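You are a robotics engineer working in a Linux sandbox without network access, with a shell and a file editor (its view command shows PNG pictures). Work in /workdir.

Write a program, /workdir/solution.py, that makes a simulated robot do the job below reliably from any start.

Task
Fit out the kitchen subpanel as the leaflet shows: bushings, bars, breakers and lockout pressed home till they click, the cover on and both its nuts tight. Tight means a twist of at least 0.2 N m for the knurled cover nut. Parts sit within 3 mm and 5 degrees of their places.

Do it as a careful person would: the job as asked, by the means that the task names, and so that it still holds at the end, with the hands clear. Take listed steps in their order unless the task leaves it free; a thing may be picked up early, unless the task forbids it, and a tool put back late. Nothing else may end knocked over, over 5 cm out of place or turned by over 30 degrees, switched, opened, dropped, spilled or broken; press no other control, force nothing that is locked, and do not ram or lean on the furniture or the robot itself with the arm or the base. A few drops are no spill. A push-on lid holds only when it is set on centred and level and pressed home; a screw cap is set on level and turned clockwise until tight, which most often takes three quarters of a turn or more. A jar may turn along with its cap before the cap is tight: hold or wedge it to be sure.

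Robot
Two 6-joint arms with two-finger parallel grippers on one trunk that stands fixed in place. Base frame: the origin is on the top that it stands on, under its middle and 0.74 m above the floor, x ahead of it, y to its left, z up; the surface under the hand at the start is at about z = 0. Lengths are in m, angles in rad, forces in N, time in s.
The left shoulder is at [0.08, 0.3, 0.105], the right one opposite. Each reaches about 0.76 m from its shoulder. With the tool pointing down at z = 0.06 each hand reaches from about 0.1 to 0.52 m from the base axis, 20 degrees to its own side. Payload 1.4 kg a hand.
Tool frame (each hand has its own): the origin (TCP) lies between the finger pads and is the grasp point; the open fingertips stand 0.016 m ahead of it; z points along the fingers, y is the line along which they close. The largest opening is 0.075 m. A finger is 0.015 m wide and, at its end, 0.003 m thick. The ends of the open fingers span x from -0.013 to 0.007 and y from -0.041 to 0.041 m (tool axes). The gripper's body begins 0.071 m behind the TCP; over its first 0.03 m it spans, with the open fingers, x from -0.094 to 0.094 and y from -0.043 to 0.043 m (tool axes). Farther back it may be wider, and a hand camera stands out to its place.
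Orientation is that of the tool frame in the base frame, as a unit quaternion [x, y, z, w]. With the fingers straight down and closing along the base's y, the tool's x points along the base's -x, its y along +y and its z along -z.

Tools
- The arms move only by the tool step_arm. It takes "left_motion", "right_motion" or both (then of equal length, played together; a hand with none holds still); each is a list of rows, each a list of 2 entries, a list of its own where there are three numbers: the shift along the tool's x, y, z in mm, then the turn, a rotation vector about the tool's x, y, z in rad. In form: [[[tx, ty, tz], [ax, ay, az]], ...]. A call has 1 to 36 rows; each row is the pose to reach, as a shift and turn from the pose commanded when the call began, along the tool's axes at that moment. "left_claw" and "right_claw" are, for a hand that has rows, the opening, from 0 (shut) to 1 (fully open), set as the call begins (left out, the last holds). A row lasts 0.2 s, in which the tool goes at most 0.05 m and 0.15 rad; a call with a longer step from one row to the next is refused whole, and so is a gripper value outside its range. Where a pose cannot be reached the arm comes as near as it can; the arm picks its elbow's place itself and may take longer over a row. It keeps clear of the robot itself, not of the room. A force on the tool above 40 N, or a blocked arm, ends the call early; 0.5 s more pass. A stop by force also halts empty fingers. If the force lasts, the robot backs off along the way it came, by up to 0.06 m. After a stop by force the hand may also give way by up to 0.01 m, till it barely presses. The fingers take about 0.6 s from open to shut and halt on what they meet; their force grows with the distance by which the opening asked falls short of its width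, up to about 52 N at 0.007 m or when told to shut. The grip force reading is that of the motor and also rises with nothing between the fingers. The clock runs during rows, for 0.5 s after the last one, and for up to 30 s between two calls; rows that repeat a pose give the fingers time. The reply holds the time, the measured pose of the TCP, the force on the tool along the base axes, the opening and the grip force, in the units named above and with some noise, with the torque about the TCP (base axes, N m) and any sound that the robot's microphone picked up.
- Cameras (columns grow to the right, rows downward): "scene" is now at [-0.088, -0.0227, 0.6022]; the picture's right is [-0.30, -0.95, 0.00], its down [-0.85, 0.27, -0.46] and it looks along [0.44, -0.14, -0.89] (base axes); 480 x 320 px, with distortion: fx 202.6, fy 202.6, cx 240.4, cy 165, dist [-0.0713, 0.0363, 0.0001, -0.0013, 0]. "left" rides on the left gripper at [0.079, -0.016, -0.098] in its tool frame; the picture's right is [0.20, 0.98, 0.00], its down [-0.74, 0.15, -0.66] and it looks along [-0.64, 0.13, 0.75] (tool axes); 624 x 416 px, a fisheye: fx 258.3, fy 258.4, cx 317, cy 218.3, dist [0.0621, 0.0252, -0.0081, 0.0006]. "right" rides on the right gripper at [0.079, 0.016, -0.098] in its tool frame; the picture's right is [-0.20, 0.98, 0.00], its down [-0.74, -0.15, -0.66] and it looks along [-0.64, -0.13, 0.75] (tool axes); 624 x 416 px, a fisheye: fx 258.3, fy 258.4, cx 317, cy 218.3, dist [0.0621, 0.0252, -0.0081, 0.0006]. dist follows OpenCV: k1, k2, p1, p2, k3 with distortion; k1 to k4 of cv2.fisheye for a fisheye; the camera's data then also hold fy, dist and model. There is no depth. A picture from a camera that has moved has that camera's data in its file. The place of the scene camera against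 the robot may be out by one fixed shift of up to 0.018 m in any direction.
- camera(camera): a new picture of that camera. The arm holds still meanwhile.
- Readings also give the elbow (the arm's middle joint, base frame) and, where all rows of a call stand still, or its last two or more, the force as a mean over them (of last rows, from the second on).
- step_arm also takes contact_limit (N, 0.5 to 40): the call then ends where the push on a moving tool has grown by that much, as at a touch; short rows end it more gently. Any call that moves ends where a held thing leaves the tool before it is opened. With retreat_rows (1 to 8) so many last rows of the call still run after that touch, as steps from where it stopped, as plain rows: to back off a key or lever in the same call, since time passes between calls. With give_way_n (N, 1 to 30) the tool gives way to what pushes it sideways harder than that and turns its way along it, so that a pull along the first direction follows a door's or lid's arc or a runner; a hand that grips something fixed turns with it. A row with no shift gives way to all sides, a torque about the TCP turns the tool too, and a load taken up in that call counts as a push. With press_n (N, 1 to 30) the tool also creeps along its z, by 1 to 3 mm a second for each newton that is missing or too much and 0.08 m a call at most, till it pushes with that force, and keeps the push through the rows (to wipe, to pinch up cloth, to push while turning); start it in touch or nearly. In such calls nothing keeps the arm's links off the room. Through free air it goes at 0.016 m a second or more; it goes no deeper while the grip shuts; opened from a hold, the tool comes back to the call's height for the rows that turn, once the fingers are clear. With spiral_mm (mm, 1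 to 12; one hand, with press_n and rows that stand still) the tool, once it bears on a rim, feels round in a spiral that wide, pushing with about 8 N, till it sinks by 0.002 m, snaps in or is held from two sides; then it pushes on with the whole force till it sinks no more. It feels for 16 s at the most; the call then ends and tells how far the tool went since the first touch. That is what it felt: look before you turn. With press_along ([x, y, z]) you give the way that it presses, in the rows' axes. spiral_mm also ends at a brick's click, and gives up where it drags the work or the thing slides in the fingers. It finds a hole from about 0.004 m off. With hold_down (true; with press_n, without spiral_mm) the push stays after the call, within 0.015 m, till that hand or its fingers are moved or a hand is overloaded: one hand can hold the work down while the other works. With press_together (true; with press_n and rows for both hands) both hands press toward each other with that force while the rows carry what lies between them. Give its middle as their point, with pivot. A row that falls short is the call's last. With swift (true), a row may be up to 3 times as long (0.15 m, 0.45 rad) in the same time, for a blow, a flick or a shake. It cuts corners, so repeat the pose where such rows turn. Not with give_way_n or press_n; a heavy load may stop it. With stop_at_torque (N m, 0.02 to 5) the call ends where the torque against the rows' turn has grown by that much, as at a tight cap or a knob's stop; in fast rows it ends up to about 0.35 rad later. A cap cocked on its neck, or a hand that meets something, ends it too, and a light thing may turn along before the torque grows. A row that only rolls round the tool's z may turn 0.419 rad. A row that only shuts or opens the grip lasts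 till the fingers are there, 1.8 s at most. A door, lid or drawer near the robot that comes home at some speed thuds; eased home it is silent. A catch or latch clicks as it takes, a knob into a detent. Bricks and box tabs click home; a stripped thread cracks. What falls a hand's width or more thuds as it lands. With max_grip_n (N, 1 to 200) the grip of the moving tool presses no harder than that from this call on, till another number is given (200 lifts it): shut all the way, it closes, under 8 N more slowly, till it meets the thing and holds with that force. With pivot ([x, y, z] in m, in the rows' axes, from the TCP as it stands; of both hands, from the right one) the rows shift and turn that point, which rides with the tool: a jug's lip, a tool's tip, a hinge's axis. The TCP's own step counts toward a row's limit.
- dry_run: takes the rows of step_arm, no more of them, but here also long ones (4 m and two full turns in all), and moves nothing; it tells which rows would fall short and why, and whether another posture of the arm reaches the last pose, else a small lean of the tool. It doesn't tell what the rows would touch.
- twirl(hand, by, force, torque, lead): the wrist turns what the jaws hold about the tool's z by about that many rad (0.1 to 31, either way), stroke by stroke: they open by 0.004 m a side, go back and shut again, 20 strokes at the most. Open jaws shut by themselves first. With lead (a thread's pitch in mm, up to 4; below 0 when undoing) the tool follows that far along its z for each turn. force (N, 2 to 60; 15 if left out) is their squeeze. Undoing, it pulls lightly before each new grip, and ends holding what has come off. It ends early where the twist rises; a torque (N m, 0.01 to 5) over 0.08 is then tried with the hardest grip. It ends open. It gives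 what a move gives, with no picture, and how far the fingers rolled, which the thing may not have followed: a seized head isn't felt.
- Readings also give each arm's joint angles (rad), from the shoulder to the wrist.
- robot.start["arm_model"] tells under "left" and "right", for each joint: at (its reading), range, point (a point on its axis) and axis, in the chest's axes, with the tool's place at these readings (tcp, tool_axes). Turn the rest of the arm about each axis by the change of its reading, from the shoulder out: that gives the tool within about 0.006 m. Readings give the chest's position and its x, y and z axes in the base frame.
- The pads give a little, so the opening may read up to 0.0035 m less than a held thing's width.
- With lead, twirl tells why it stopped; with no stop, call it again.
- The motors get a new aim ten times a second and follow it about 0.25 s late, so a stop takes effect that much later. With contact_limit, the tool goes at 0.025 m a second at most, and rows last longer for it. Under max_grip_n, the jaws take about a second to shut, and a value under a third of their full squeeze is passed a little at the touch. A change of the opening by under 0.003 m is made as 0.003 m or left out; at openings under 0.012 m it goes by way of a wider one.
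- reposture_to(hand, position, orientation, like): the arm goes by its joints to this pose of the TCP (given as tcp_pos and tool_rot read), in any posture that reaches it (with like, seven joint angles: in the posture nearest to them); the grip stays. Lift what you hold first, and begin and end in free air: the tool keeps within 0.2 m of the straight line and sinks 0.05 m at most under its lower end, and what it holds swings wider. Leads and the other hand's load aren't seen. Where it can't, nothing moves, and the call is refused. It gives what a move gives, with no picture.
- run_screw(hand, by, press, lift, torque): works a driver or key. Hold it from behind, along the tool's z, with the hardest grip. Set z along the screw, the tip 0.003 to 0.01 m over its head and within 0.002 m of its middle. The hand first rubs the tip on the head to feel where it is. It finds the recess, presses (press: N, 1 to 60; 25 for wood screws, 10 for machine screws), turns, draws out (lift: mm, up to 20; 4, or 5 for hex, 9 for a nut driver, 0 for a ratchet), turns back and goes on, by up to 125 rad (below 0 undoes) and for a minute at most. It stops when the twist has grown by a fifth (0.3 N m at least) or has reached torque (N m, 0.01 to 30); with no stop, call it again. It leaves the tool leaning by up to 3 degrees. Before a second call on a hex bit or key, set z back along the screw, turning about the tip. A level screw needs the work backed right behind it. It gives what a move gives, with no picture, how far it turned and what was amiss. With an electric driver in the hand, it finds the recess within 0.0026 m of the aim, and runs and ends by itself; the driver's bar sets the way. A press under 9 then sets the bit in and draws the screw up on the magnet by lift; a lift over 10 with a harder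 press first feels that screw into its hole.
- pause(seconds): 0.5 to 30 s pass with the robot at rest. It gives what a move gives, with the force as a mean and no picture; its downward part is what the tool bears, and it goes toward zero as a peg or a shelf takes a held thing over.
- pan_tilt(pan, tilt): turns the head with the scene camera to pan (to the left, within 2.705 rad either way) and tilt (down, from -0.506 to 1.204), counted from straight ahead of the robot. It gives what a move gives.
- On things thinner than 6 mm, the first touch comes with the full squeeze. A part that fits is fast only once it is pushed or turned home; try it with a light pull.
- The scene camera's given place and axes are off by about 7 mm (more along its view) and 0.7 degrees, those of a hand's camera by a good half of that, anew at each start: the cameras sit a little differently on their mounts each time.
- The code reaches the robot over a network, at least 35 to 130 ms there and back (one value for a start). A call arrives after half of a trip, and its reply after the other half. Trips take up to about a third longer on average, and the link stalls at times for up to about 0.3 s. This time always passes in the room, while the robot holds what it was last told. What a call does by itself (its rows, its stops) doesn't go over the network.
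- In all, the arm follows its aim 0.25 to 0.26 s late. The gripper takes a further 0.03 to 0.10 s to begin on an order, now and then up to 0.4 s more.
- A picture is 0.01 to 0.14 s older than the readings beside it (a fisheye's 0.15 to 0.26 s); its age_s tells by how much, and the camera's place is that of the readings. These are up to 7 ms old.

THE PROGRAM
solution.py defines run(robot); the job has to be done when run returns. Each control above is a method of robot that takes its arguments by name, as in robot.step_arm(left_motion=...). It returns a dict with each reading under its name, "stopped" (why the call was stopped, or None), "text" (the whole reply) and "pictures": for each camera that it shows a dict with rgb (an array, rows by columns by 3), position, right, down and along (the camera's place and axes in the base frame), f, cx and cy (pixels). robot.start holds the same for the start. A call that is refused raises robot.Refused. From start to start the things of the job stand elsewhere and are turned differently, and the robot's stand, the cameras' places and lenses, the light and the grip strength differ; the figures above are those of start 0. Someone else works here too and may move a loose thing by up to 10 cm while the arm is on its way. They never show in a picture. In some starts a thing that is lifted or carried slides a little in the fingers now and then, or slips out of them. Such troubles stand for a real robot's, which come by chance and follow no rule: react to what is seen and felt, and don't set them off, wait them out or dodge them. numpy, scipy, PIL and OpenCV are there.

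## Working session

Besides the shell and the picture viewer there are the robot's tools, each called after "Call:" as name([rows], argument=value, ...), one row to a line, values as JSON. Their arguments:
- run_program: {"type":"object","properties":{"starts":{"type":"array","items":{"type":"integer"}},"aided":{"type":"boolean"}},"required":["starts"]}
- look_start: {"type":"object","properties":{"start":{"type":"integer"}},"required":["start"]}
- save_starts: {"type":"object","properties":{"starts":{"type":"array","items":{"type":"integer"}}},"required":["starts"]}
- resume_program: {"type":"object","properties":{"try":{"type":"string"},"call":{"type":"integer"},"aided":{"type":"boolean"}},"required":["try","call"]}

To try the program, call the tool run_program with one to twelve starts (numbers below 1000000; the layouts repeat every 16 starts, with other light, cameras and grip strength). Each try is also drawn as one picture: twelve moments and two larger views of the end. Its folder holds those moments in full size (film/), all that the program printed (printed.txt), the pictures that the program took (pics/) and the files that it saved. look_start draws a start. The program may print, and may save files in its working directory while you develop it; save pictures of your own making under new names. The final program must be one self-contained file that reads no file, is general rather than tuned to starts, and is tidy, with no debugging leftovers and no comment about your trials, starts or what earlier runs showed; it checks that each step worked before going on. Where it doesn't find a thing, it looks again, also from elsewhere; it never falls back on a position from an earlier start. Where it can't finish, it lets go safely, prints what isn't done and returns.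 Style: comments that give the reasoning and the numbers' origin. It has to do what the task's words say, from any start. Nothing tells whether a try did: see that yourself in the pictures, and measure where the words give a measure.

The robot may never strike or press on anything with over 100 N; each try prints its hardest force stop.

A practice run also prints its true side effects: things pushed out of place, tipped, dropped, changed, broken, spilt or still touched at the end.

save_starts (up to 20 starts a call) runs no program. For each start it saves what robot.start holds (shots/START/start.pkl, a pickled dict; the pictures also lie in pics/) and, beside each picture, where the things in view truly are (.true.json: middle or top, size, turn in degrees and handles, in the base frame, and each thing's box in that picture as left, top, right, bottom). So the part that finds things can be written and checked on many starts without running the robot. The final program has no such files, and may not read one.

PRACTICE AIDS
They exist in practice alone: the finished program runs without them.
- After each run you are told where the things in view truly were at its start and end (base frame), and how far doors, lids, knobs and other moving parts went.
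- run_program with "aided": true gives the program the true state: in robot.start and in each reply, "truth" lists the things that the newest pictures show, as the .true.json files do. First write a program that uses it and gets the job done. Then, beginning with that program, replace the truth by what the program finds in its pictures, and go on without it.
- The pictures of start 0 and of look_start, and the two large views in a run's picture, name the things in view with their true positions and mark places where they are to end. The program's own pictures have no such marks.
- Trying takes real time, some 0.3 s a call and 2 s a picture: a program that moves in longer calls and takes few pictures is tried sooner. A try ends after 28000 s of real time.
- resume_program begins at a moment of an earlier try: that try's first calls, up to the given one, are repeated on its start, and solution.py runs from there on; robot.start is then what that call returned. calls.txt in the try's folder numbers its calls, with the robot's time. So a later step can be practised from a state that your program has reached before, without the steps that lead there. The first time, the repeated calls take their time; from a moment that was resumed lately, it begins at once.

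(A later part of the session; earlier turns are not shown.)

```bash
cd /workdir; sed -n 420,660p src/j_job.py
```

```text
        for stop in step.stops:
            if stop != height:
                arm.free_move(climb(arm, seat @ inv(arm.held.T), height, stop, arm.held.T[:3, 3], 0.3))
                height = stop
            for _ in range(3):
                view = arm.look()
                if not self.see_held(arm, view):
                    raise Trouble(f"the {step.kind} isn't seen in the fingers")
                box = world.see_box(arm, view, [arm.held.at(arm.T @ arm.held.T)])
                if box is None:
                    raise Trouble("the box isn't seen")
                seat, foot = box @ in_box, arm.held.T[:3, 3]
                off = twist_to(raised(seat, stop), arm.T @ arm.held.T)
                dev_print("  align", step.kind, round(stop / MM), (off * TW).round(1))  #DEV
                goal = above(arm, seat @ inv(arm.held.T), stop, foot)
                if goal is None:
                    raise Trouble(f"the {step.kind}'s seat is out of reach as it is held")
                arm.settle(arm.calibration.tool(goal), foot, 0.5 * MM)
                if norm(off[:2]) < (2.5 if stop == step.stops[-1] else 5) * MM:
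                    break
        return seat

    def lower_into(self, step, seat):
        """Lowers the part till it bears on something.  If that is a rim, it is lifted and tried a little to the
        side: the wrist is too soft to slide it there.  Returns where the seat is found to be.
        Every rim is 7.5 mm or more above the seat, or 5 mm above the start of a nut's thread."""
        arm, down, stop = self.right, -seat[:3, 2], step.stops[-1]
        dev_tag("press")  #DEV
        # The camera is least sure of the way that it faces, most of all along a bar.
        aside = flat(0, 0, facing(arm.T))[:3, :2] * (3.5 if step.kind in BARS else 2.2, 1.8) * MM
        place = seat
        for peck in PECKS:
            arm.touch(10 if step.kind in BARS else 5, stop + 4 * MM, down)
            if step.kind in BARS and not arm.snapped:  # with one end on the rim it tips between the pads
                self.see_held(arm, view := arm.look())
                box = self.world.see_box(arm, view, [arm.held.at(arm.T @ arm.held.T)])  #DEV
                if box is not None: dev_print("  by box", (twist_to(min(same_places(step.kind, box @ step.seat), key=lambda S: norm(twist_to(S, seat))), arm.T @ arm.held.T) * TW).round(1))  #DEV
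            off = twist_to(seat, arm.T @ arm.held.T)
            dev_print("  lowered", "(0, 0)" if place is seat else tuple(((place - seat)[:2, 3] / MM).round(1).tolist()), (off * TW).round(1), arm.force)  #DEV
            tipped = norm(off[3:5]) > 2.2 * DEG
            if arm.snapped or off[2] < (THREAD + 2.5 * MM if step.kind == "nut" else 5 * MM) and not tipped:
                return place
            if off[2] > stop - 0.5 * MM:
                raise Trouble(f"the {step.kind} meets something too soon")
            arm.look()  #DEV
            if step.kind in BARS and tipped:
                place = place @ pose((0, -np.sign(off[3]) * 2.5 * MM, 0))  # toward its low end
            else:
                place = shifted(seat, aside @ peck)
            height = max(stop, off[2] + 3.5 * MM)
            arm.line(raised(arm.T, height - off[2]), rest=0)
            T = raised(place @ inv(arm.held.T), height)
            arm.line(T, rest=0)
            arm.settle(T, arm.held.T[:3, 3], 0.5 * MM)
        raise Trouble(f"the {step.kind} doesn't go in")

    def press_till_it_snaps(self, seat):
        """Pushes ever harder.  The controller's push ends at 30 N and a catch may need 45 N, so the
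        last of it comes from aiming deeper, which the robot's own force stop bounds."""
        arm, down = self.right, -seat[:3, 2]
        for force in (14, 21, 30):
            if not arm.snapped:
                arm.press(force, arm.still(1.4), down)
                dev_print("  press", force, ((arm.T[:3, 3] - seat[:3, 3]) * 1000).round(1), arm.force, round(arm.opening / MM, 1))  #DEV
        for _ in range(3):
            if arm.snapped or arm.nudge(2 * MM * down):
                break
            dev_print("  nudge", ((arm.T[:3, 3] - seat[:3, 3]) * 1000).round(1), arm.force)  #DEV

    def press_from_above(self, step, seat):
        """With the fingertips on its top the part is free to find its own way down."""
        arm, grip = self.right, PRESSES[step.kind]
        dev_tag("press top")  #DEV
        options = [(lean + awkwardness(arm, T, opening_for(grip, 0), self.obstacles(arm), 12 * MM), T) for yaw in grip.yaws
                   for lean in (0, 0.15, 0.3) for T in [seat @ grasp_of(grip, yaw * DEG, lean, 0).hold]]
        cost, T = min(options, key=lambda option: option[0])
        if cost == np.inf:
            raise Trouble(f"the fingers don't get at the {step.kind}'s top")
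        self.go(arm, above(arm, T, 25 * MM), opening_for(grip, 0))
        arm.free_move(climb(arm, T, 25 * MM, 9 * MM, pace=0.3), rest=0)
        arm.settle(raised(T, 9 * MM), TIPS)
        arm.touch(5, 12 * MM)
        dev_print("  on top", (arm.T[:3, 3] - T[:3, 3]).round(4) * 1000, arm.force)  #DEV
        self.press_till_it_snaps(seat)
        arm.touch(3)
        self.back_off(arm, arm.opening)

    def tighten(self, seat):
        """Turns the nut clockwise, stroke by stroke, till it twice running resists with 0.33 N m: well over
        the 0.2 N m asked.  Under a 40 N grip the fingers would ride over the knurl at 0.7 N m."""
        arm = self.right
        dev_tag("tighten")  #DEV
        foot, opening = arm.held.T[:3, 3], opening_for(arm.grasp.grip, 7)
        first = arm.T
        axis = flat(*apply(first, foot)[:2])
        middle = facing(first) - arm.q[5]  # the way the hand faces in the middle of its roll
        # After the first stroke the fingertips stay 5.5 mm above the cover, and the nut sinks between them.
        later = seat[2, 3] + 5.5 * MM - tips_height(first, opening)

        def at(turn, rise):
            return raised(axis @ flat(0, 0, middle + turn - facing(first)) @ inv(axis) @ first, rise)

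        def rows(a, b, rises, step):
            n = 2 + int(abs(b - a) / step)
            return [arm.solve(at(*pair)) for pair in np.linspace((a, rises[0]), (b, rises[1]), n)[1:]] + [arm.solve(at(b, rises[1]))]

        arm.bias, rises, stops = np.zeros(6), (-1 * MM, -2 * MM), 0
        for _ in range(18):  # the thread's six turns take ten strokes
            began = wrap(facing(arm.T) - middle)
            stopped = arm.play(rows(began, -STROKE / 2, rises, 0.06 if stops else 0.135), stop_at_torque=0.33)
            ended = wrap(facing(arm.T) - middle)
            dev_print("  stroke", round(began, 2), round(ended, 2), (apply(inv(seat) @ arm.T, foot) * 1000).round(1), arm.force, arm.reply["right_torque"], round(arm.opening / MM, 1))  #DEV
            if stopped and "torque" not in stopped:
                break
            stops = stops + 1 if stopped else 0
            if stops > 1 and began - ended < 0.7:
                return True
            if not stopped or ended < 0.8 - STROKE / 2:
                rises = (later + 0.6 * MM, later - 0.6 * MM)
                arm.grip(opening, 0.6)
                arm.play(rows(ended, STROKE / 2, (rises[1], rises[0]), 0.35), swift=True)
                arm.settle(at(STROKE / 2, rises[0]), foot, 1.5 * MM)
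                arm.grip(0.0, 1.0, max_grip_n=40)
                if not holds(arm, arm.grasp.grip):
                    break
        return False

    def see_seated(self, step):
        """The part as it is seen at its seat, or None; and where the seat seems to be."""
        dev_tag("check")  #DEV
        arm, world = self.right, self.world
        seat = world.box.T @ step.seat
        for turn in (None, 0, 60, -60):
            if turn is not None:
                goal = vantage(arm, seat[:3, 3], yaw_of(seat) + turn * DEG, 0.2, self.obstacles(arm) + [Thing(step.kind, seat)])
                if goal is None:
                    continue
                self.go(arm, goal)
            view = arm.look()
            box = world.see_box(arm, view, [Thing(step.kind, world.box.T @ step.seat)])
            if box is not None:
                seat = box @ step.seat
                fit = view.fit(Thing(step.kind, seat), [world.box.at(box)], spread_of(3, 4, 2, 3), (8, 5, 3, 2))
                dev_print("  check", round(fit.share, 2), fit.count, (twist_to(seat, fit.T) * TW).round(1))  #DEV
                if fit.share > 0.5 and fit.count >= FEW:
                    return Thing(step.kind, fit.T), seat
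        return None, seat

    def fit_part(self, step):
        arm, world = self.right, self.world
        if not arm.held:
            self.fetch(step)
        arm.snapped, seat = False, self.align(step)
        dev_checkpoint("aligned")  #DEV
        seat = self.lower_into(step, seat)
        if step.kind == "nut":
            fast = self.tighten(seat)
        else:
            if step.kind in PRESSES:
                self.press_till_it_snaps(seat)
            arm.touch(3, down=-seat[:3, 2])
        self.back_off(arm, opening_for(arm.grasp.grip, RELEASE))
        part, seat = self.see_seated(step)
        if step.kind in PRESSES and part and not arm.snapped:
            self.press_from_above(step, seat)
            part, seat = self.see_seated(step)
        off = twist_to(seat, part.T) if part else np.full(6, np.inf)
        in_place = norm(off[:2]) < 3.5 * MM and off[2] < 6 * MM and norm(off[3:5]) < 5 * DEG
        if not (arm.snapped if step.kind in PRESSES else in_place and (step.kind != "nut" or fast)):
            if part:
                part.unsure = True
                world.loose.append(part)
            self.last_seen = seat[:3, 3]
            raise Trouble(f"the {step.kind} isn't home")
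        dev_print("  DONE", step.kind, "in place", int(in_place))  #DEV
        world.add_to_box(step)
        arm.calibration.refit(world.box.T)

    def recover(self, step, keep):
        """After a trouble: gets the hand up, and empty unless it may keep the part for another try."""
        arm, self.world.upset = self.out, True
        dev_tag("recover")  #DEV
        arm.look()  #DEV
        if arm.held and holds(arm, arm.grasp.grip):
            part = arm.held.at(arm.T @ arm.held.T)
            arm.free_move(climb(arm, arm.T, 0, max(10 * MM, CARRY - part.foot), arm.held.middle))
            if not keep or arm is not self.right or not arm.grasp.grip.yaws:
                self.set_down(arm, self.cost_of_fitting(step))
            return
        slipped = arm.held
        self.back_off(arm, max(arm.opening, 20 * MM) + 4 * MM)
        self.world.update(arm.look())
        if slipped:  # till it is found it may be in the way of anything
            self.last_seen = arm.T[:3, 3]
            self.seek(slipped.kind)

    def do(self, step):
        """After a trouble the same hold gets a second try; then the part is set down and taken anew."""
        for attempt in range(ATTEMPTS):
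            try:
                if attempt:
                    dev_checkpoint("trouble")  #DEV
                    self.recover(step, keep=attempt % 2 == 1)
                return self.fit_part(step)
            except MISHAPS as trouble:
                dev_trouble(trouble)  #DEV
                why = trouble
        raise Trouble(why)

    def finish(self, step):
        """Sets down what is still held, and takes the hands clear."""
        for _ in range(3):
            try:
                if step:
                    self.recover(step, keep=False)
                return self.go(self.out, self.parked(self.out))
            except MISHAPS as trouble:
                dev_trouble(trouble)  #DEV
                print(f"The {self.out.side} arm didn't get clear: {trouble}.")


def run(robot):
    job, step = Job(robot), None
    try:
        job.get_ready()
        for step in STEPS:
            job.do(step)
        step = None
        print("All parts are in, the cover is on, both nuts are tight and the lockout is on.")
    except MISHAPS as trouble:
        left = STEPS[len(job.world.fitted):]
        print(f"Stopped, as {trouble}.  Not fitted: {', '.join(step.kind for step in left)}.")
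    if job.out:
        job.finish(step)
```

```bash
cd /workdir; cat src/b_shapes.py
```

```text
# ----------------------------------------------------------------------------
# The things as blocks and upright discs.  Sizes are in mm, measured from many
# hand-camera pictures of the parts.  Each thing's origin is the middle of its
# foot, and its axes are those of the box once it is fitted: x to the back,
# y to the left.
# ----------------------------------------------------------------------------

# How the hand cameras show an upward face of each material (sRGB).
COLOURS = dict(wood=(135, 115, 88), grey=(70, 68, 63), rim=(116, 111, 101), lid=(135, 132, 124), black=(44, 41, 38),
               white=(163, 154, 140), steel=(115, 110, 100), mirror=(115, 110, 100), hole=(23, 19, 13), copper=(103, 56, 32),
               green=(44, 96, 50), yellow=(170, 132, 27), blue=(49, 74, 128), orange=(170, 82, 37),
               bore=(53, 23, 10), red=(161, 51, 43), brass=(126, 87, 30), paper=(191, 181, 164),
               card=(107, 100, 87), label=(205, 173, 40))
# The light comes from above: upright faces are this much darker, in logs, but for those that the bench lights up.
SHADE, LIT_SIDES = 0.4, dict(white=0.12, green=0.12, rim=0.0)


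def tint(rgb):
    """Log brightness and two log colour ratios; a shadow changes only the first."""
    r, g, b = np.moveaxis(np.log(np.asarray(rgb, np.float32) + 12), -1, 0)
    return np.stack([(r + g + b) / 3, 1.5 * (r - g), 1.2 * ((r + g) / 2 - b)], -1)


Solid = namedtuple("Solid", "round colour lo hi sharp")  # sharp: its edges show well enough to fit


def block(colour, x, y, z, sharp=True):
    """x, y and z are ranges; one number h stands for -h to h."""
    lo, hi = np.array([sorted(r) if np.ndim(r) else (-r, r) for r in (x, y, z)], float).T * MM
    return Solid(False, colour, lo, hi, sharp)


def disc(colour, x, y, r, z, sharp=True):
    return block(colour, (x - r, x + r), (y - r, y + r), z, sharp)._replace(round=True)


def frame(colour, x, y, wall, z, sharp=True):
    """Four walls inside the ranges x and y."""
    return [block(colour, (x[0], x[0] + wall), y, z, sharp), block(colour, (x[1] - wall, x[1]), y, z, sharp),
            block(colour, x, (y[0], y[0] + wall), z, sharp), block(colour, x, (y[1] - wall, y[1]), z, sharp)]


class Shape:
    """Solids, with points along their edges to look for in a picture.
    With `slant`, the whole leans back by that much x for each z."""

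    def __init__(self, solids, spacing=2.5 * MM, slant=0.0):
        self.solids = solids
        self.lean, self.unlean = (np.eye(3) + np.outer(UP, (s, 0, 0)) for s in (slant, -slant))
        self.round, self.shiny = np.array([s.round for s in solids]), np.array([s.colour == "mirror" for s in solids])
        self.lo, self.hi = np.array([s.lo for s in solids]), np.array([s.hi for s in solids])
        self.tint = tint([COLOURS[s.colour] for s in solids])
        self.shade = np.outer([LIT_SIDES.get(s.colour, SHADE) for s in solids], (1, 0, 0))
        lo, hi = (self.lo @ self.lean).min(0), (self.hi @ self.lean).max(0)
        self.middle, self.half, self.radius = (lo + hi) / 2, (hi - lo) / 2, norm(hi - lo) / 2
        # Points along one straight edge err alike, so each of a long edge's counts less.
        rows = [(P, D, np.full(len(P), k), np.full(len(P), 0.6 if s.round else min(1, 2 / len(P) ** 0.5)), faces)
                for k, s in enumerate(solids) for P, D, faces in self._edges_of(s, spacing)]
        P, D, K, weight, faces = (np.concatenate(column) for column in zip(*rows))
        sharp = np.array([s.sharp for s in solids])[K]
        self.points = P @ self.lean
        self.fixed_edges = (self.points[sharp], unit(D @ self.lean)[sharp], K[sharp], weight[sharp])
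        self.faces = faces[sharp] @ self.unlean.T

    @staticmethod
    def _edges_of(s, spacing):
        """Each edge's points, directions, and the normals of the two faces that meet in it."""
        size, middle = s.hi - s.lo, (s.lo + s.hi) / 2
        printed = size[2] < 0.5 * MM
        if s.round:
            a = np.linspace(0, 2 * np.pi, max(16, int(4 * size[0] / spacing)), endpoint=False)
            out, along = np.c_[np.cos(a), np.sin(a), 0 * a], np.c_[-np.sin(a), np.cos(a), 0 * a]
            for end in (1,) if printed else (-1, 1):
                yield middle + (out + end * UP) * size / 2, along, np.stack([out, 0 * out + end * UP], 1)
            return
        for axis in range(3):
            length, along = size[axis] - 2 * MM, np.eye(3)[axis]  # corners are blurred: keep 1 mm from them
            n = int(length / spacing * (1.7 if length < 13 * MM else 1))
            for signs in itertools.product((-1, 1), (1,) if printed else (-1, 1)) if n > 0 else ():
                corner, steps = np.insert(signs, axis, 0), ((np.arange(n) + 0.5) / n - 0.5) * length
                yield (middle + corner * size / 2 + np.outer(steps, along), np.tile(along, (n, 1)),
                       np.tile(np.delete(np.diag(corner), axis, 0), (n, 1, 1)))

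    def edges(self, eye):
        """Points, their directions, solids and weights on the edges that face the eye, the discs' outlines included."""
        front = np.einsum("nfk,nk->nf", self.faces, eye - self.fixed_edges[0]).max(1) > 0
        parts = [[column[front] for column in self.fixed_edges]]
        for k, s in enumerate(self.solids):
            if s.round and s.sharp and s.hi[2] - s.lo[2] > 4 * MM:
                middle, r = (s.lo + s.hi)[:2] / 2, (s.hi[0] - s.lo[0]) / 2
                v = eye[:2] - middle
                z = s.lo[2] + (s.hi[2] - s.lo[2]) * np.array([0.2, 0.4, 0.6, 0.8])
                for a in np.arctan2(v[1], v[0]) + np.array([-1, 1]) * np.arccos(r / max(r, norm(v))):
                    xy = middle + r * np.array([np.cos(a), np.sin(a)])
                    parts.append((np.c_[np.tile(xy, (4, 1)), z], np.tile(UP, (4, 1)), np.full(4, k), np.ones(4)))
        return [np.concatenate(column) for column in zip(*parts)]

    def cast(self, eye, rays):
        """Where rays first hit: the distance, the solid and the axis of the face."""
        eye, rays = eye @ self.unlean, rays @ self.unlean + 1e-12
        best, solid, face = np.full(len(rays), np.inf), np.zeros(len(rays), int), np.zeros(len(rays), int)
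        per = np.ascontiguousarray(1 / rays.T)
        level = (rays[:, :2] ** 2).sum(1)
        for k, s in enumerate(self.solids):
            a, b = (s.lo - eye)[:, None] * per, (s.hi - eye)[:, None] * per
            near, far = np.minimum(a, b), np.maximum(a, b)
            if s.round:
                c, r = ((s.lo + s.hi) / 2 - eye)[:2], (s.hi[0] - s.lo[0]) / 2
                ahead = rays[:, :2] @ c
                square = ahead ** 2 - level * (c @ c - r * r)
                root = np.sqrt(np.maximum(square, 0))
                near[:2], far[:2] = np.where(square > 0, (ahead - root) / level, np.inf), (ahead + root) / level
            t = near.max(0)
            hit = (t < far.min(0)) & (t > 0) & (t < best)
            best[hit], solid[hit], face[hit] = t[hit], k, near[:, hit].argmax(0)
        return best, solid, face

    def distance(self, points):
        """From each point to the nearest solid; below zero inside one."""
        out = np.abs((points @ self.unlean)[:, None] - (self.lo + self.hi) / 2)
        over = out - (self.hi - self.lo) / 2
        if self.round.any():
            rim = np.hypot(out[:, self.round, 0], out[:, self.round, 1]) - (self.hi - self.lo)[self.round, 0] / 2
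            over[:, self.round, 0], over[:, self.round, 1] = rim, -1.0
        over[..., 0] /= norm(self.lean[2])
        return (np.linalg.norm(np.maximum(over, 0), axis=2) + np.minimum(over.max(2), 0)).min(1)


FLOOR, RIM, STUD_TOP = 16.0, 62.0, 76.0
HOLES = [(-68.0, y) for y in (90.0, 30.0, -30.0, -90.0)]
HOLDERS = dict(neutral=(-30.0, 52.0), ground=(-30.0, -52.0))
STUDS = [(-30.0, 119.0), (-30.0, -119.0)]
RAIL_X, RAIL_FLOOR, PITCH = 45.0, 19.5, 28.0


def box_solids():
    solids = [block("grey", 98, 133, (14, FLOOR), sharp=False)] + frame("rim", (-100, 100), (-135, 135), 3, (13, RIM))
    solids += frame("grey", (-97, 97), (-132, 132), 0.05, (FLOOR, RIM - 0.05), sharp=False)  # the walls are dark inside
    solids += [block("wood", x, 159, (0, 12), sharp=False) for x in ((-46, -17), (57, 86))]
    solids += [disc("hole", x, y, 11.1, (FLOOR, FLOOR + 0.05)) for x, y in HOLES]
    for colour, (x, y) in zip(("white", "green"), HOLDERS.values()):
        solids += frame(colour, (x - 11.2, x + 11.2), (y - 44.2, y + 44.2), 4, (FLOOR, 25))
        solids += [block(colour, (x - 10, x + 10), (y - 43, y + 43), (FLOOR, 17), sharp=False)]
    for x, y in STUDS:
        solids += [disc("grey", x, y, 6.6, (FLOOR, RIM)), disc("white", x, y, 3, (RIM, STUD_TOP))]
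    solids += [block("black", (2, 88), 112, (FLOOR, RAIL_FLOOR), sharp=False),
               block("black", (2, 6), 116.5, (FLOOR, 31)), block("black", (84, 88), 116.5, (FLOOR, 31), sharp=False),
               block("copper", (47, 69.4), 106.4, (RAIL_FLOOR, RAIL_FLOOR + 0.3))]
    solids += [block("black", (3, 87), (k * PITCH - 1, k * PITCH + 1), (FLOOR, 27)) for k in (-4, -3, -2, -1, 0, 1, 2, 4)]
    return solids


def breaker_solids(body, top, half, handle, screws):
    return [block(body, 37.8, half, (0, 40)), block(top, 23, half, (40, 56)),
            block("black", (-14.1, -5.8), handle, (56, 67))] + [disc("steel", -30.5, y, 4.3, (40, 40.4)) for y in screws]


def bar_solids(colour):
    return [block(colour, 7, 40, (0, 12.3)), block("mirror", 5.2, 37.8, (12.3, 21.6))]


SHAPES = {kind: Shape(solids) for kind, solids in dict(
    bushing=[disc("orange", 0, 0, 9.7, (0, 10.5)), disc("orange", 0, 0, 15, (10.5, 21.3)),
             disc("bore", 0, 0, 7.7, (21.3, 21.35), sharp=False), disc("bore", 0, 0, 7.7, (-0.05, 0), sharp=False)],
    neutral=bar_solids("white"), ground=bar_solids("green"),
    main=breaker_solids("black", "black", 26.3, 19.5, (-14, 14)),
    yellow=breaker_solids("black", "yellow", 12.4, 5.7, (0,)),
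    blue=breaker_solids("black", "blue", 12.4, 5.7, (0,)),
    white=breaker_solids("white", "white", 12.4, 5.7, (0,)),
    cover=[block("lid", (-105, 20), 140, (0, 3)), block("lid", (69.4, 105), 140, (0, 3)),
           block("lid", (20, 69.4), (112.4, 140), (0, 3)), block("lid", (20, 69.4), (-140, -112.4), (0, 3)),
           block("black", (-19.7, -6.5), 34.3, (3, 30)), block("label", (-81.7, -53.9), 40, (3, 3.1)),
           block("white", (73.7, 83.2), 110, (3, 3.1))] + [disc("hole", x, y, 3.8, (3, 3.05)) for x, y in STUDS],
    nut=[disc("brass", 0, 0, 12.5, (0, 13.7)), disc("bore", 0, 0, 3.3, (13.7, 13.75))],
    lockout=[block("red", 8, 23.4, (0, 20))]).items()}
SHAPES["box"] = Shape(box_solids(), 4 * MM)
# The leaflet stands on a plate, its origin in the middle of its lower edge, with a prop behind it.
SHAPES["leaflet"] = Shape([block("paper", (0, 3), 210, (0, 259)), block("card", (3, 190), 210, (0, 2)),
                           block("card", (3, 90), 160, (2, 130), sharp=False)], 8 * MM, slant=0.52)
# The robot's own feet: the head's mast, and each arm's plate and pedestal.
SHAPES["mast"] = Shape([disc("grey", -30, 0, 55, (0, 600), sharp=False)])
SHAPES["pedestal"] = Shape([block("black", 34, 102, (0, 5), sharp=False), disc("black", 0, 0, 38, (0, 150), sharp=False)])
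# The room that a parked arm takes, from its shoulder along its swing.
SHAPES["parked arm"] = Shape([block("black", (-60, 300), 65, (120, 480), sharp=False), disc("black", 20, 0, 45, (60, 120), sharp=False)])

# The ways in which a part can lie: the direction of its own that then points up, and how many times it has
# to be turned over from there.  A bushing on its side may also rest on its spigot, tilted by 27 degrees.
RESTS = dict(bushing=[((1, 0, 0), 1), ((0.89, 0, 0.45), 1), ((0, 0, -1), 2)], nut=[((1, 0, 0), 1)], cover=[],
             lockout=[((1, 0, 0), 1), ((0, 1, 0), 1), ((0, 0, -1), 2)],
             **dict.fromkeys(("neutral", "ground"), [((1, 0, 0), 1), ((0, 0, -1), 2)]),
             **dict.fromkeys(("main", "yellow", "blue", "white"), [(up, 1) for up in ((0, 1, 0), (0, -1, 0), (1, 0, 0), (-1, 0, 0))]))
RESTS = {kind: [((0, 0, 1), 0)] + rests for kind, rests in RESTS.items()}


def laid(kind, R):
    """The pose of a part that is turned like that and touches the bench, with its middle over the origin."""
    return pose(-(R @ SHAPES[kind].middle) * (1, 1, 0) - UP * (SHAPES[kind].points @ R[2]).min(), R)
```

```bash
cd /workdir; cat src/c_vision.py
```

```text
# ----------------------------------------------------------------------------
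# Seeing: a shape is laid over a picture and moved until its edges lie on the
# picture's edges.  That gives its pose against the camera to a few tenths of a
# millimetre, whatever the arm's readings are worth.
# ----------------------------------------------------------------------------

class Thing:
    """A shape at a pose in the base frame."""

    def __init__(self, kind, T, shape=None):
        self.kind, self.T, self.shape = kind, T, shape or SHAPES[kind]
        self.seen_in = None  # the view that its pose comes from
        self.facing = 0.0    # how much better it has fitted this way round than turned about
        self.shunned = []    # poses of the hand from which it wasn't seen or wasn't got
        self.unsure = False  # it may have fallen over, so each look tries all the ways to lie
        self.by_box = None   # its pose in the box's axes, if it can only be seen from elsewhere

    def at(self, T):
        return Thing(self.kind, T, self.shape)

    @property
    def middle(self):
        return apply(self.T, self.shape.middle)

    @property
    def foot(self):
        return apply(self.T, self.shape.points)[:, 2].min()

    @property
    def tipped(self):
        return tilt_of(self.T) > 5 * DEG

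    def distance(self, points):
        return self.shape.distance(apply(inv(self.T), points))


# share: how many of the edge points that should show were found; count: how many should show.
Fit = namedtuple("Fit", "T information share count")
Trace = namedtuple("Trace", "depth thing solid tint")


class View:
    """A picture, where its camera is believed to be, and which pixels the hand leaves free."""

    def __init__(self, pic, place):
        self.lens, self.place = Lens(pic), place
        self.rgb = pic["rgb"].astype(np.float32)
        self.light = tint(cv2.GaussianBlur(self.rgb, (0, 0), 0.8))[..., 0]
        self.free = np.ones(self.rgb.shape[:2], np.uint8)
        if self.lens.fisheye:  # its picture is a disc as wide as the frame
            self.free = cv2.circle(0 * self.free, self.lens.c.round().astype(int), self.lens.size[0] // 2 - 6, 1, -1)

    def pixel(self, X):
        return self.lens.pixel(apply(inv(self.place), X))

    def rays(self, uv):
        return self.lens.ray(uv) @ self.place[:3, :3].T

    def hide(self, points, rim=2):
        """Marks what a convex body with these points hides."""
        hull = cv2.convexHull(self.pixel(points).round().astype(np.int32))
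        cv2.fillConvexPoly(self.free, hull, 0)
        cv2.polylines(self.free, [hull], True, 0, 2 * rim)

    def inside(self, X):
        X = apply(inv(self.place), X)
        uv = self.lens.pixel(X)
        return (X[:, 2] > 0.3 * np.linalg.norm(X, axis=1)) & (uv > 2).all(1) & (uv < np.subtract(self.lens.size, 3)).all(1)

    def shows(self, X):
        ok = self.inside(X)
        u, v = self.pixel(X[ok]).round().astype(int).T
        ok[ok] = self.free[v, u] > 0
        return ok

    def trace(self, things, uv):
        """What the pixels should show if the things stood on the bare bench."""
        rays, eye, n = self.rays(uv), self.place[:3, 3], len(uv)
        out = Trace(np.full(n, np.inf), np.full(n, -1), np.zeros(n, int), np.tile(tint(COLOURS["wood"]), (n, 1)))
        for i, thing in enumerate(things):
            to = thing.middle - eye
            near = np.flatnonzero(to @ to - np.maximum(rays @ to, 0) ** 2 < thing.shape.radius ** 2)
            if len(near):
                depth, solid, face = thing.shape.cast(apply(inv(thing.T), eye), rays[near] @ thing.T[:3, :3])
                first = depth < out.depth[near]
                near, solid, top = near[first], solid[first], np.abs(thing.T[2, :3]).argmax()
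                out.depth[near], out.thing[near], out.solid[near] = depth[first], i, solid
                out.tint[near] = thing.shape.tint[solid] - thing.shape.shade[solid] * (face[first, None] != top)
        return out

    def normals(self, X, D):
        """The pixels of edge points, the normals of their edges, and how broadside the edges are seen."""
        uv = self.pixel(X)
        along = (self.pixel(X + 1e-4 * D) - uv) / 1e-4
        broad = np.linalg.norm(along, axis=1) * np.linalg.norm(X - self.place[:3, 3], axis=1) / self.lens.f[0]
        return uv, unit(along)[:, ::-1] * (-1, 1), broad

    def outline(self, thing, others):
        """The thing's edge points that should show as a step in colour:
        points, normals in the picture, the steps, and weights."""
        eye = self.place[:3, 3]
        edges = thing.shape.edges(apply(inv(thing.T), eye))
        shown = self.shows(apply(thing.T, edges[0]))
        P, D, K, weight = (column[shown] for column in edges)
        X = apply(thing.T, P)
        uv, N, broad = self.normals(X, D @ thing.T[:3, :3].T)
        hits = self.trace([thing] + others, np.vstack([uv + s * N for s in (-0.3, 0.3, -1.6, 1.6)]))
        depth, which, solid, colour = (a.reshape(4, len(P), *a.shape[1:]) for a in hits)
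        own = (which[:2] == 0) & (solid[:2] == K)
        hidden = ~own & (depth[:2] < np.linalg.norm(X - eye, axis=1) - 3 * MM)
        # The lens blurs edges that lie close together into one step, of which this edge must make a fair part.
        own_step, step = colour[1] - colour[0], colour[3] - colour[2]
        alone = np.linalg.norm(step - own_step, axis=1) < 0.5 * np.linalg.norm(step, axis=1)
        # A mere change of shade carries a gleam and shifts with the light.
        mere_shade = np.abs(own_step[:, 1:]).max(1) + np.maximum(np.abs(own_step[:, 0]) - SHADE, 0) < 1e-3
        ok = own.any(0) & ~hidden.any(0) & (broad > 0.3) & (np.linalg.norm(step, axis=1) > 0.17) \
            & (alone | ~mere_shade & ((own_step * step).sum(1) > 0.35 * (step ** 2).sum(1)))
        # Bare metal mirrors the room, so only the picture can tell on which side of its edge it is brighter.
        shiny = thing.shape.shiny[K] & ok
        if shiny.any():
            before, after = (map_coordinates(self.light, (uv + s * N)[shiny].T[::-1], order=1, mode="nearest") for s in (-2, 2))
            step[shiny, 0] = after - before
            step[shiny] = unit(step[shiny] + 1e-6) * np.maximum(np.linalg.norm(step[shiny], axis=1, keepdims=True), 0.25)
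        return P[ok], N[ok], step[ok], (weight * np.minimum(1, broad) * np.where(alone & (shiny | ~mere_shade), 1, 0.3))[ok]

    def find_edges(self, uv, N, step, reach):
        """Along each normal: how far off the expected step in colour lies, and how clear it is."""
        s = np.arange(-reach - 1.5, reach + 1.6, 0.5)
        profile = 0
        for aside in (-1, 0, 1):
            at = (uv[:, None] + s[:, None] * N[:, None] + aside * (N[:, None, ::-1] * (1, -1))).astype(np.float32)
            profile = profile + cv2.remap(self.rgb, at, None, cv2.INTER_CUBIC, borderMode=cv2.BORDER_REPLICATE) / 3
        colour, s, i = tint(np.maximum(profile, 0)), s[2:-2], np.arange(len(uv))
        # The lens spreads an edge so that about 0.45 of a sure step lies within two pixels.
        rise = np.einsum("nsc,nc->ns", colour[:, 4:] - colour[:, :-4], step / (0.45 * (step ** 2).sum(1) + 1e-9)[:, None])
        peak = np.pad((rise[:, 1:-1] >= rise[:, :-2]) & (rise[:, 1:-1] > rise[:, 2:]), ((0, 0), (1, 1)))
        score = peak * np.clip(rise, 0, 1) * np.exp(-0.5 * (s / reach) ** 2)
        j = score.argmax(1)
        # In logs the peak leans to the dark side, so the edge is placed by the plain values.
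        across = profile[i, np.minimum(j + 5, len(s) + 3)] - profile[i, np.maximum(j - 1, 0)]
        plain = np.einsum("nsc,nc->ns", profile[:, 4:] - profile[:, :-4], across)
        mass = np.maximum(plain - 0.5 * plain[i, j, None], 0) * (np.abs(s - s[j, None]) <= 1.6)
        found = (score[i, j] > 0.12) & (mass.sum(1) > 0)
        return (mass * s).sum(1) / (mass.sum(1) + 1e-9), found * np.clip(rise[i, j], 0, 1)

    def adjust(self, T, spread, outline, reaches):
        """Moves the pose T, known to within `spread` (a twist of sigmas), onto the picture's edges,
        seeking them within ever fewer pixels."""
        start, prior = T, np.diag(np.asarray(spread, float) ** -2.0)
        fit = Fit(T, np.zeros((6, 6)), 0.0, 0)
        for reach in reaches:
            P, N, step, weight = outline(T)
            if len(P) < 10:
                return Fit(T, np.zeros((6, 6)), 0.0, len(P))
            local = inv(self.place) @ T
            X = apply(local, P)
            off, clear = self.find_edges(self.lens.pixel(X), N, step, reach)
            A = np.einsum("na,nak->nk", N, self.lens.slope(X)) @ local[:3, :3]
            J, d = np.c_[A, np.cross(P, A)], np.zeros(6)
            # An edge is good to half a pixel, but neighbours err alike: count 60 points at most.
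            trust, weight = weight, weight * clear * min(1, 60 / weight.sum()) / 0.5 ** 2
            for scale in reach * np.array([1.0, 0.6, 0.4, 0.3, 0.3]):
                w = weight / (1 + ((off - J @ d) / scale) ** 2) ** 2
                information = (J.T * w) @ J
                d = np.linalg.solve(information + prior, J.T @ (w * off) + prior @ twist_to(T, start))
            T = moved(T, d)
            fit = Fit(T, information, float(np.average((np.abs(off - J @ d) < 0.9) & (clear > 0.25), weights=trust)), len(P))
        return fit

    def fit(self, thing, others, spread, reaches=(6, 4, 2.5, 2)):
        """The steps at a bar's end are a few mm apart and easily taken for one another, so a bar gets several starts."""
        shifts = np.array([0, -3.5, 3.5, -7, 7] if thing.kind in BARS else [0]) * MM
        fits = [self.adjust(thing.T @ pose((0, y, 0)), spread, lambda T: self.outline(thing.at(T), others), reaches) for y in shifts]
        return max(fits, key=lambda fit: fit.share - 0.025 * (twist_to(thing.T, fit.T)[1] / spread[1]) ** 2)

    def edges_on(self, thing, others):
        """Like `outline`, but the edges that this very picture shows on the thing, screws and print included."""
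        root = np.sqrt(cv2.GaussianBlur(self.rgb, (0, 0), 0.8) + 12)  # in roots the grain is the same everywhere
        gy, gx = np.gradient(root, axis=(0, 1))
        strength = np.sqrt((gx * gx + gy * gy).sum(2))
        around = copy.copy(self)
        around.free = np.ones_like(self.free)
        around.hide(apply(thing.T, thing.shape.points), 5)
        v, u = np.nonzero((strength > 0.16) & (self.free > around.free))
        turn = np.arctan2(2 * (gx * gy).sum(2), (gx * gx - gy * gy).sum(2))[v, u] / 2
        uv, N = np.c_[u, v].astype(float), np.c_[np.cos(turn), np.sin(turn)]

        def beside(image, s):
            return map_coordinates(image, (uv + s * N).T[::-1], order=1, mode="nearest")

        ridge = strength[v, u] > np.maximum(beside(strength, -1), beside(strength, 1))
        uv, N = uv[ridge], N[ridge]
        step = np.stack([beside(channel, 2) - beside(channel, -2) for channel in np.moveaxis(tint(root ** 2 - 12), 2, 0)], 1)
        off, clear = self.find_edges(uv, N, step, 1.5)
        uv = uv + off[:, None] * N
        sides = [self.trace([thing] + others, uv + s * N) for s in (-2.5, 0, 2.5)]
        depth = np.min([np.where(side.thing == 0, side.depth, np.inf) for side in sides], 0)
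        ok = np.isfinite(depth) & (clear > 0.5) & (np.abs(off) < 1)
        P = apply(inv(thing.T), self.place[:3, 3] + self.rays(uv[ok]) * depth[ok, None])
        return P, N[ok], step[ok], np.minimum(1, np.linalg.norm(step[ok], axis=1) / 0.3)


def spread_of(shift, height, tilt, turn):
    """Sigmas of a pose, from mm and degrees."""
    return np.array([shift * MM, shift * MM, height * MM, tilt * DEG, tilt * DEG, turn * DEG])


def spread_for(T, spread):
    """Sigmas along and about the outer axes, as sigmas in T's own."""
    return np.sqrt(np.kron(np.eye(2), T[:3, :3].T) ** 2 @ spread ** 2)
```

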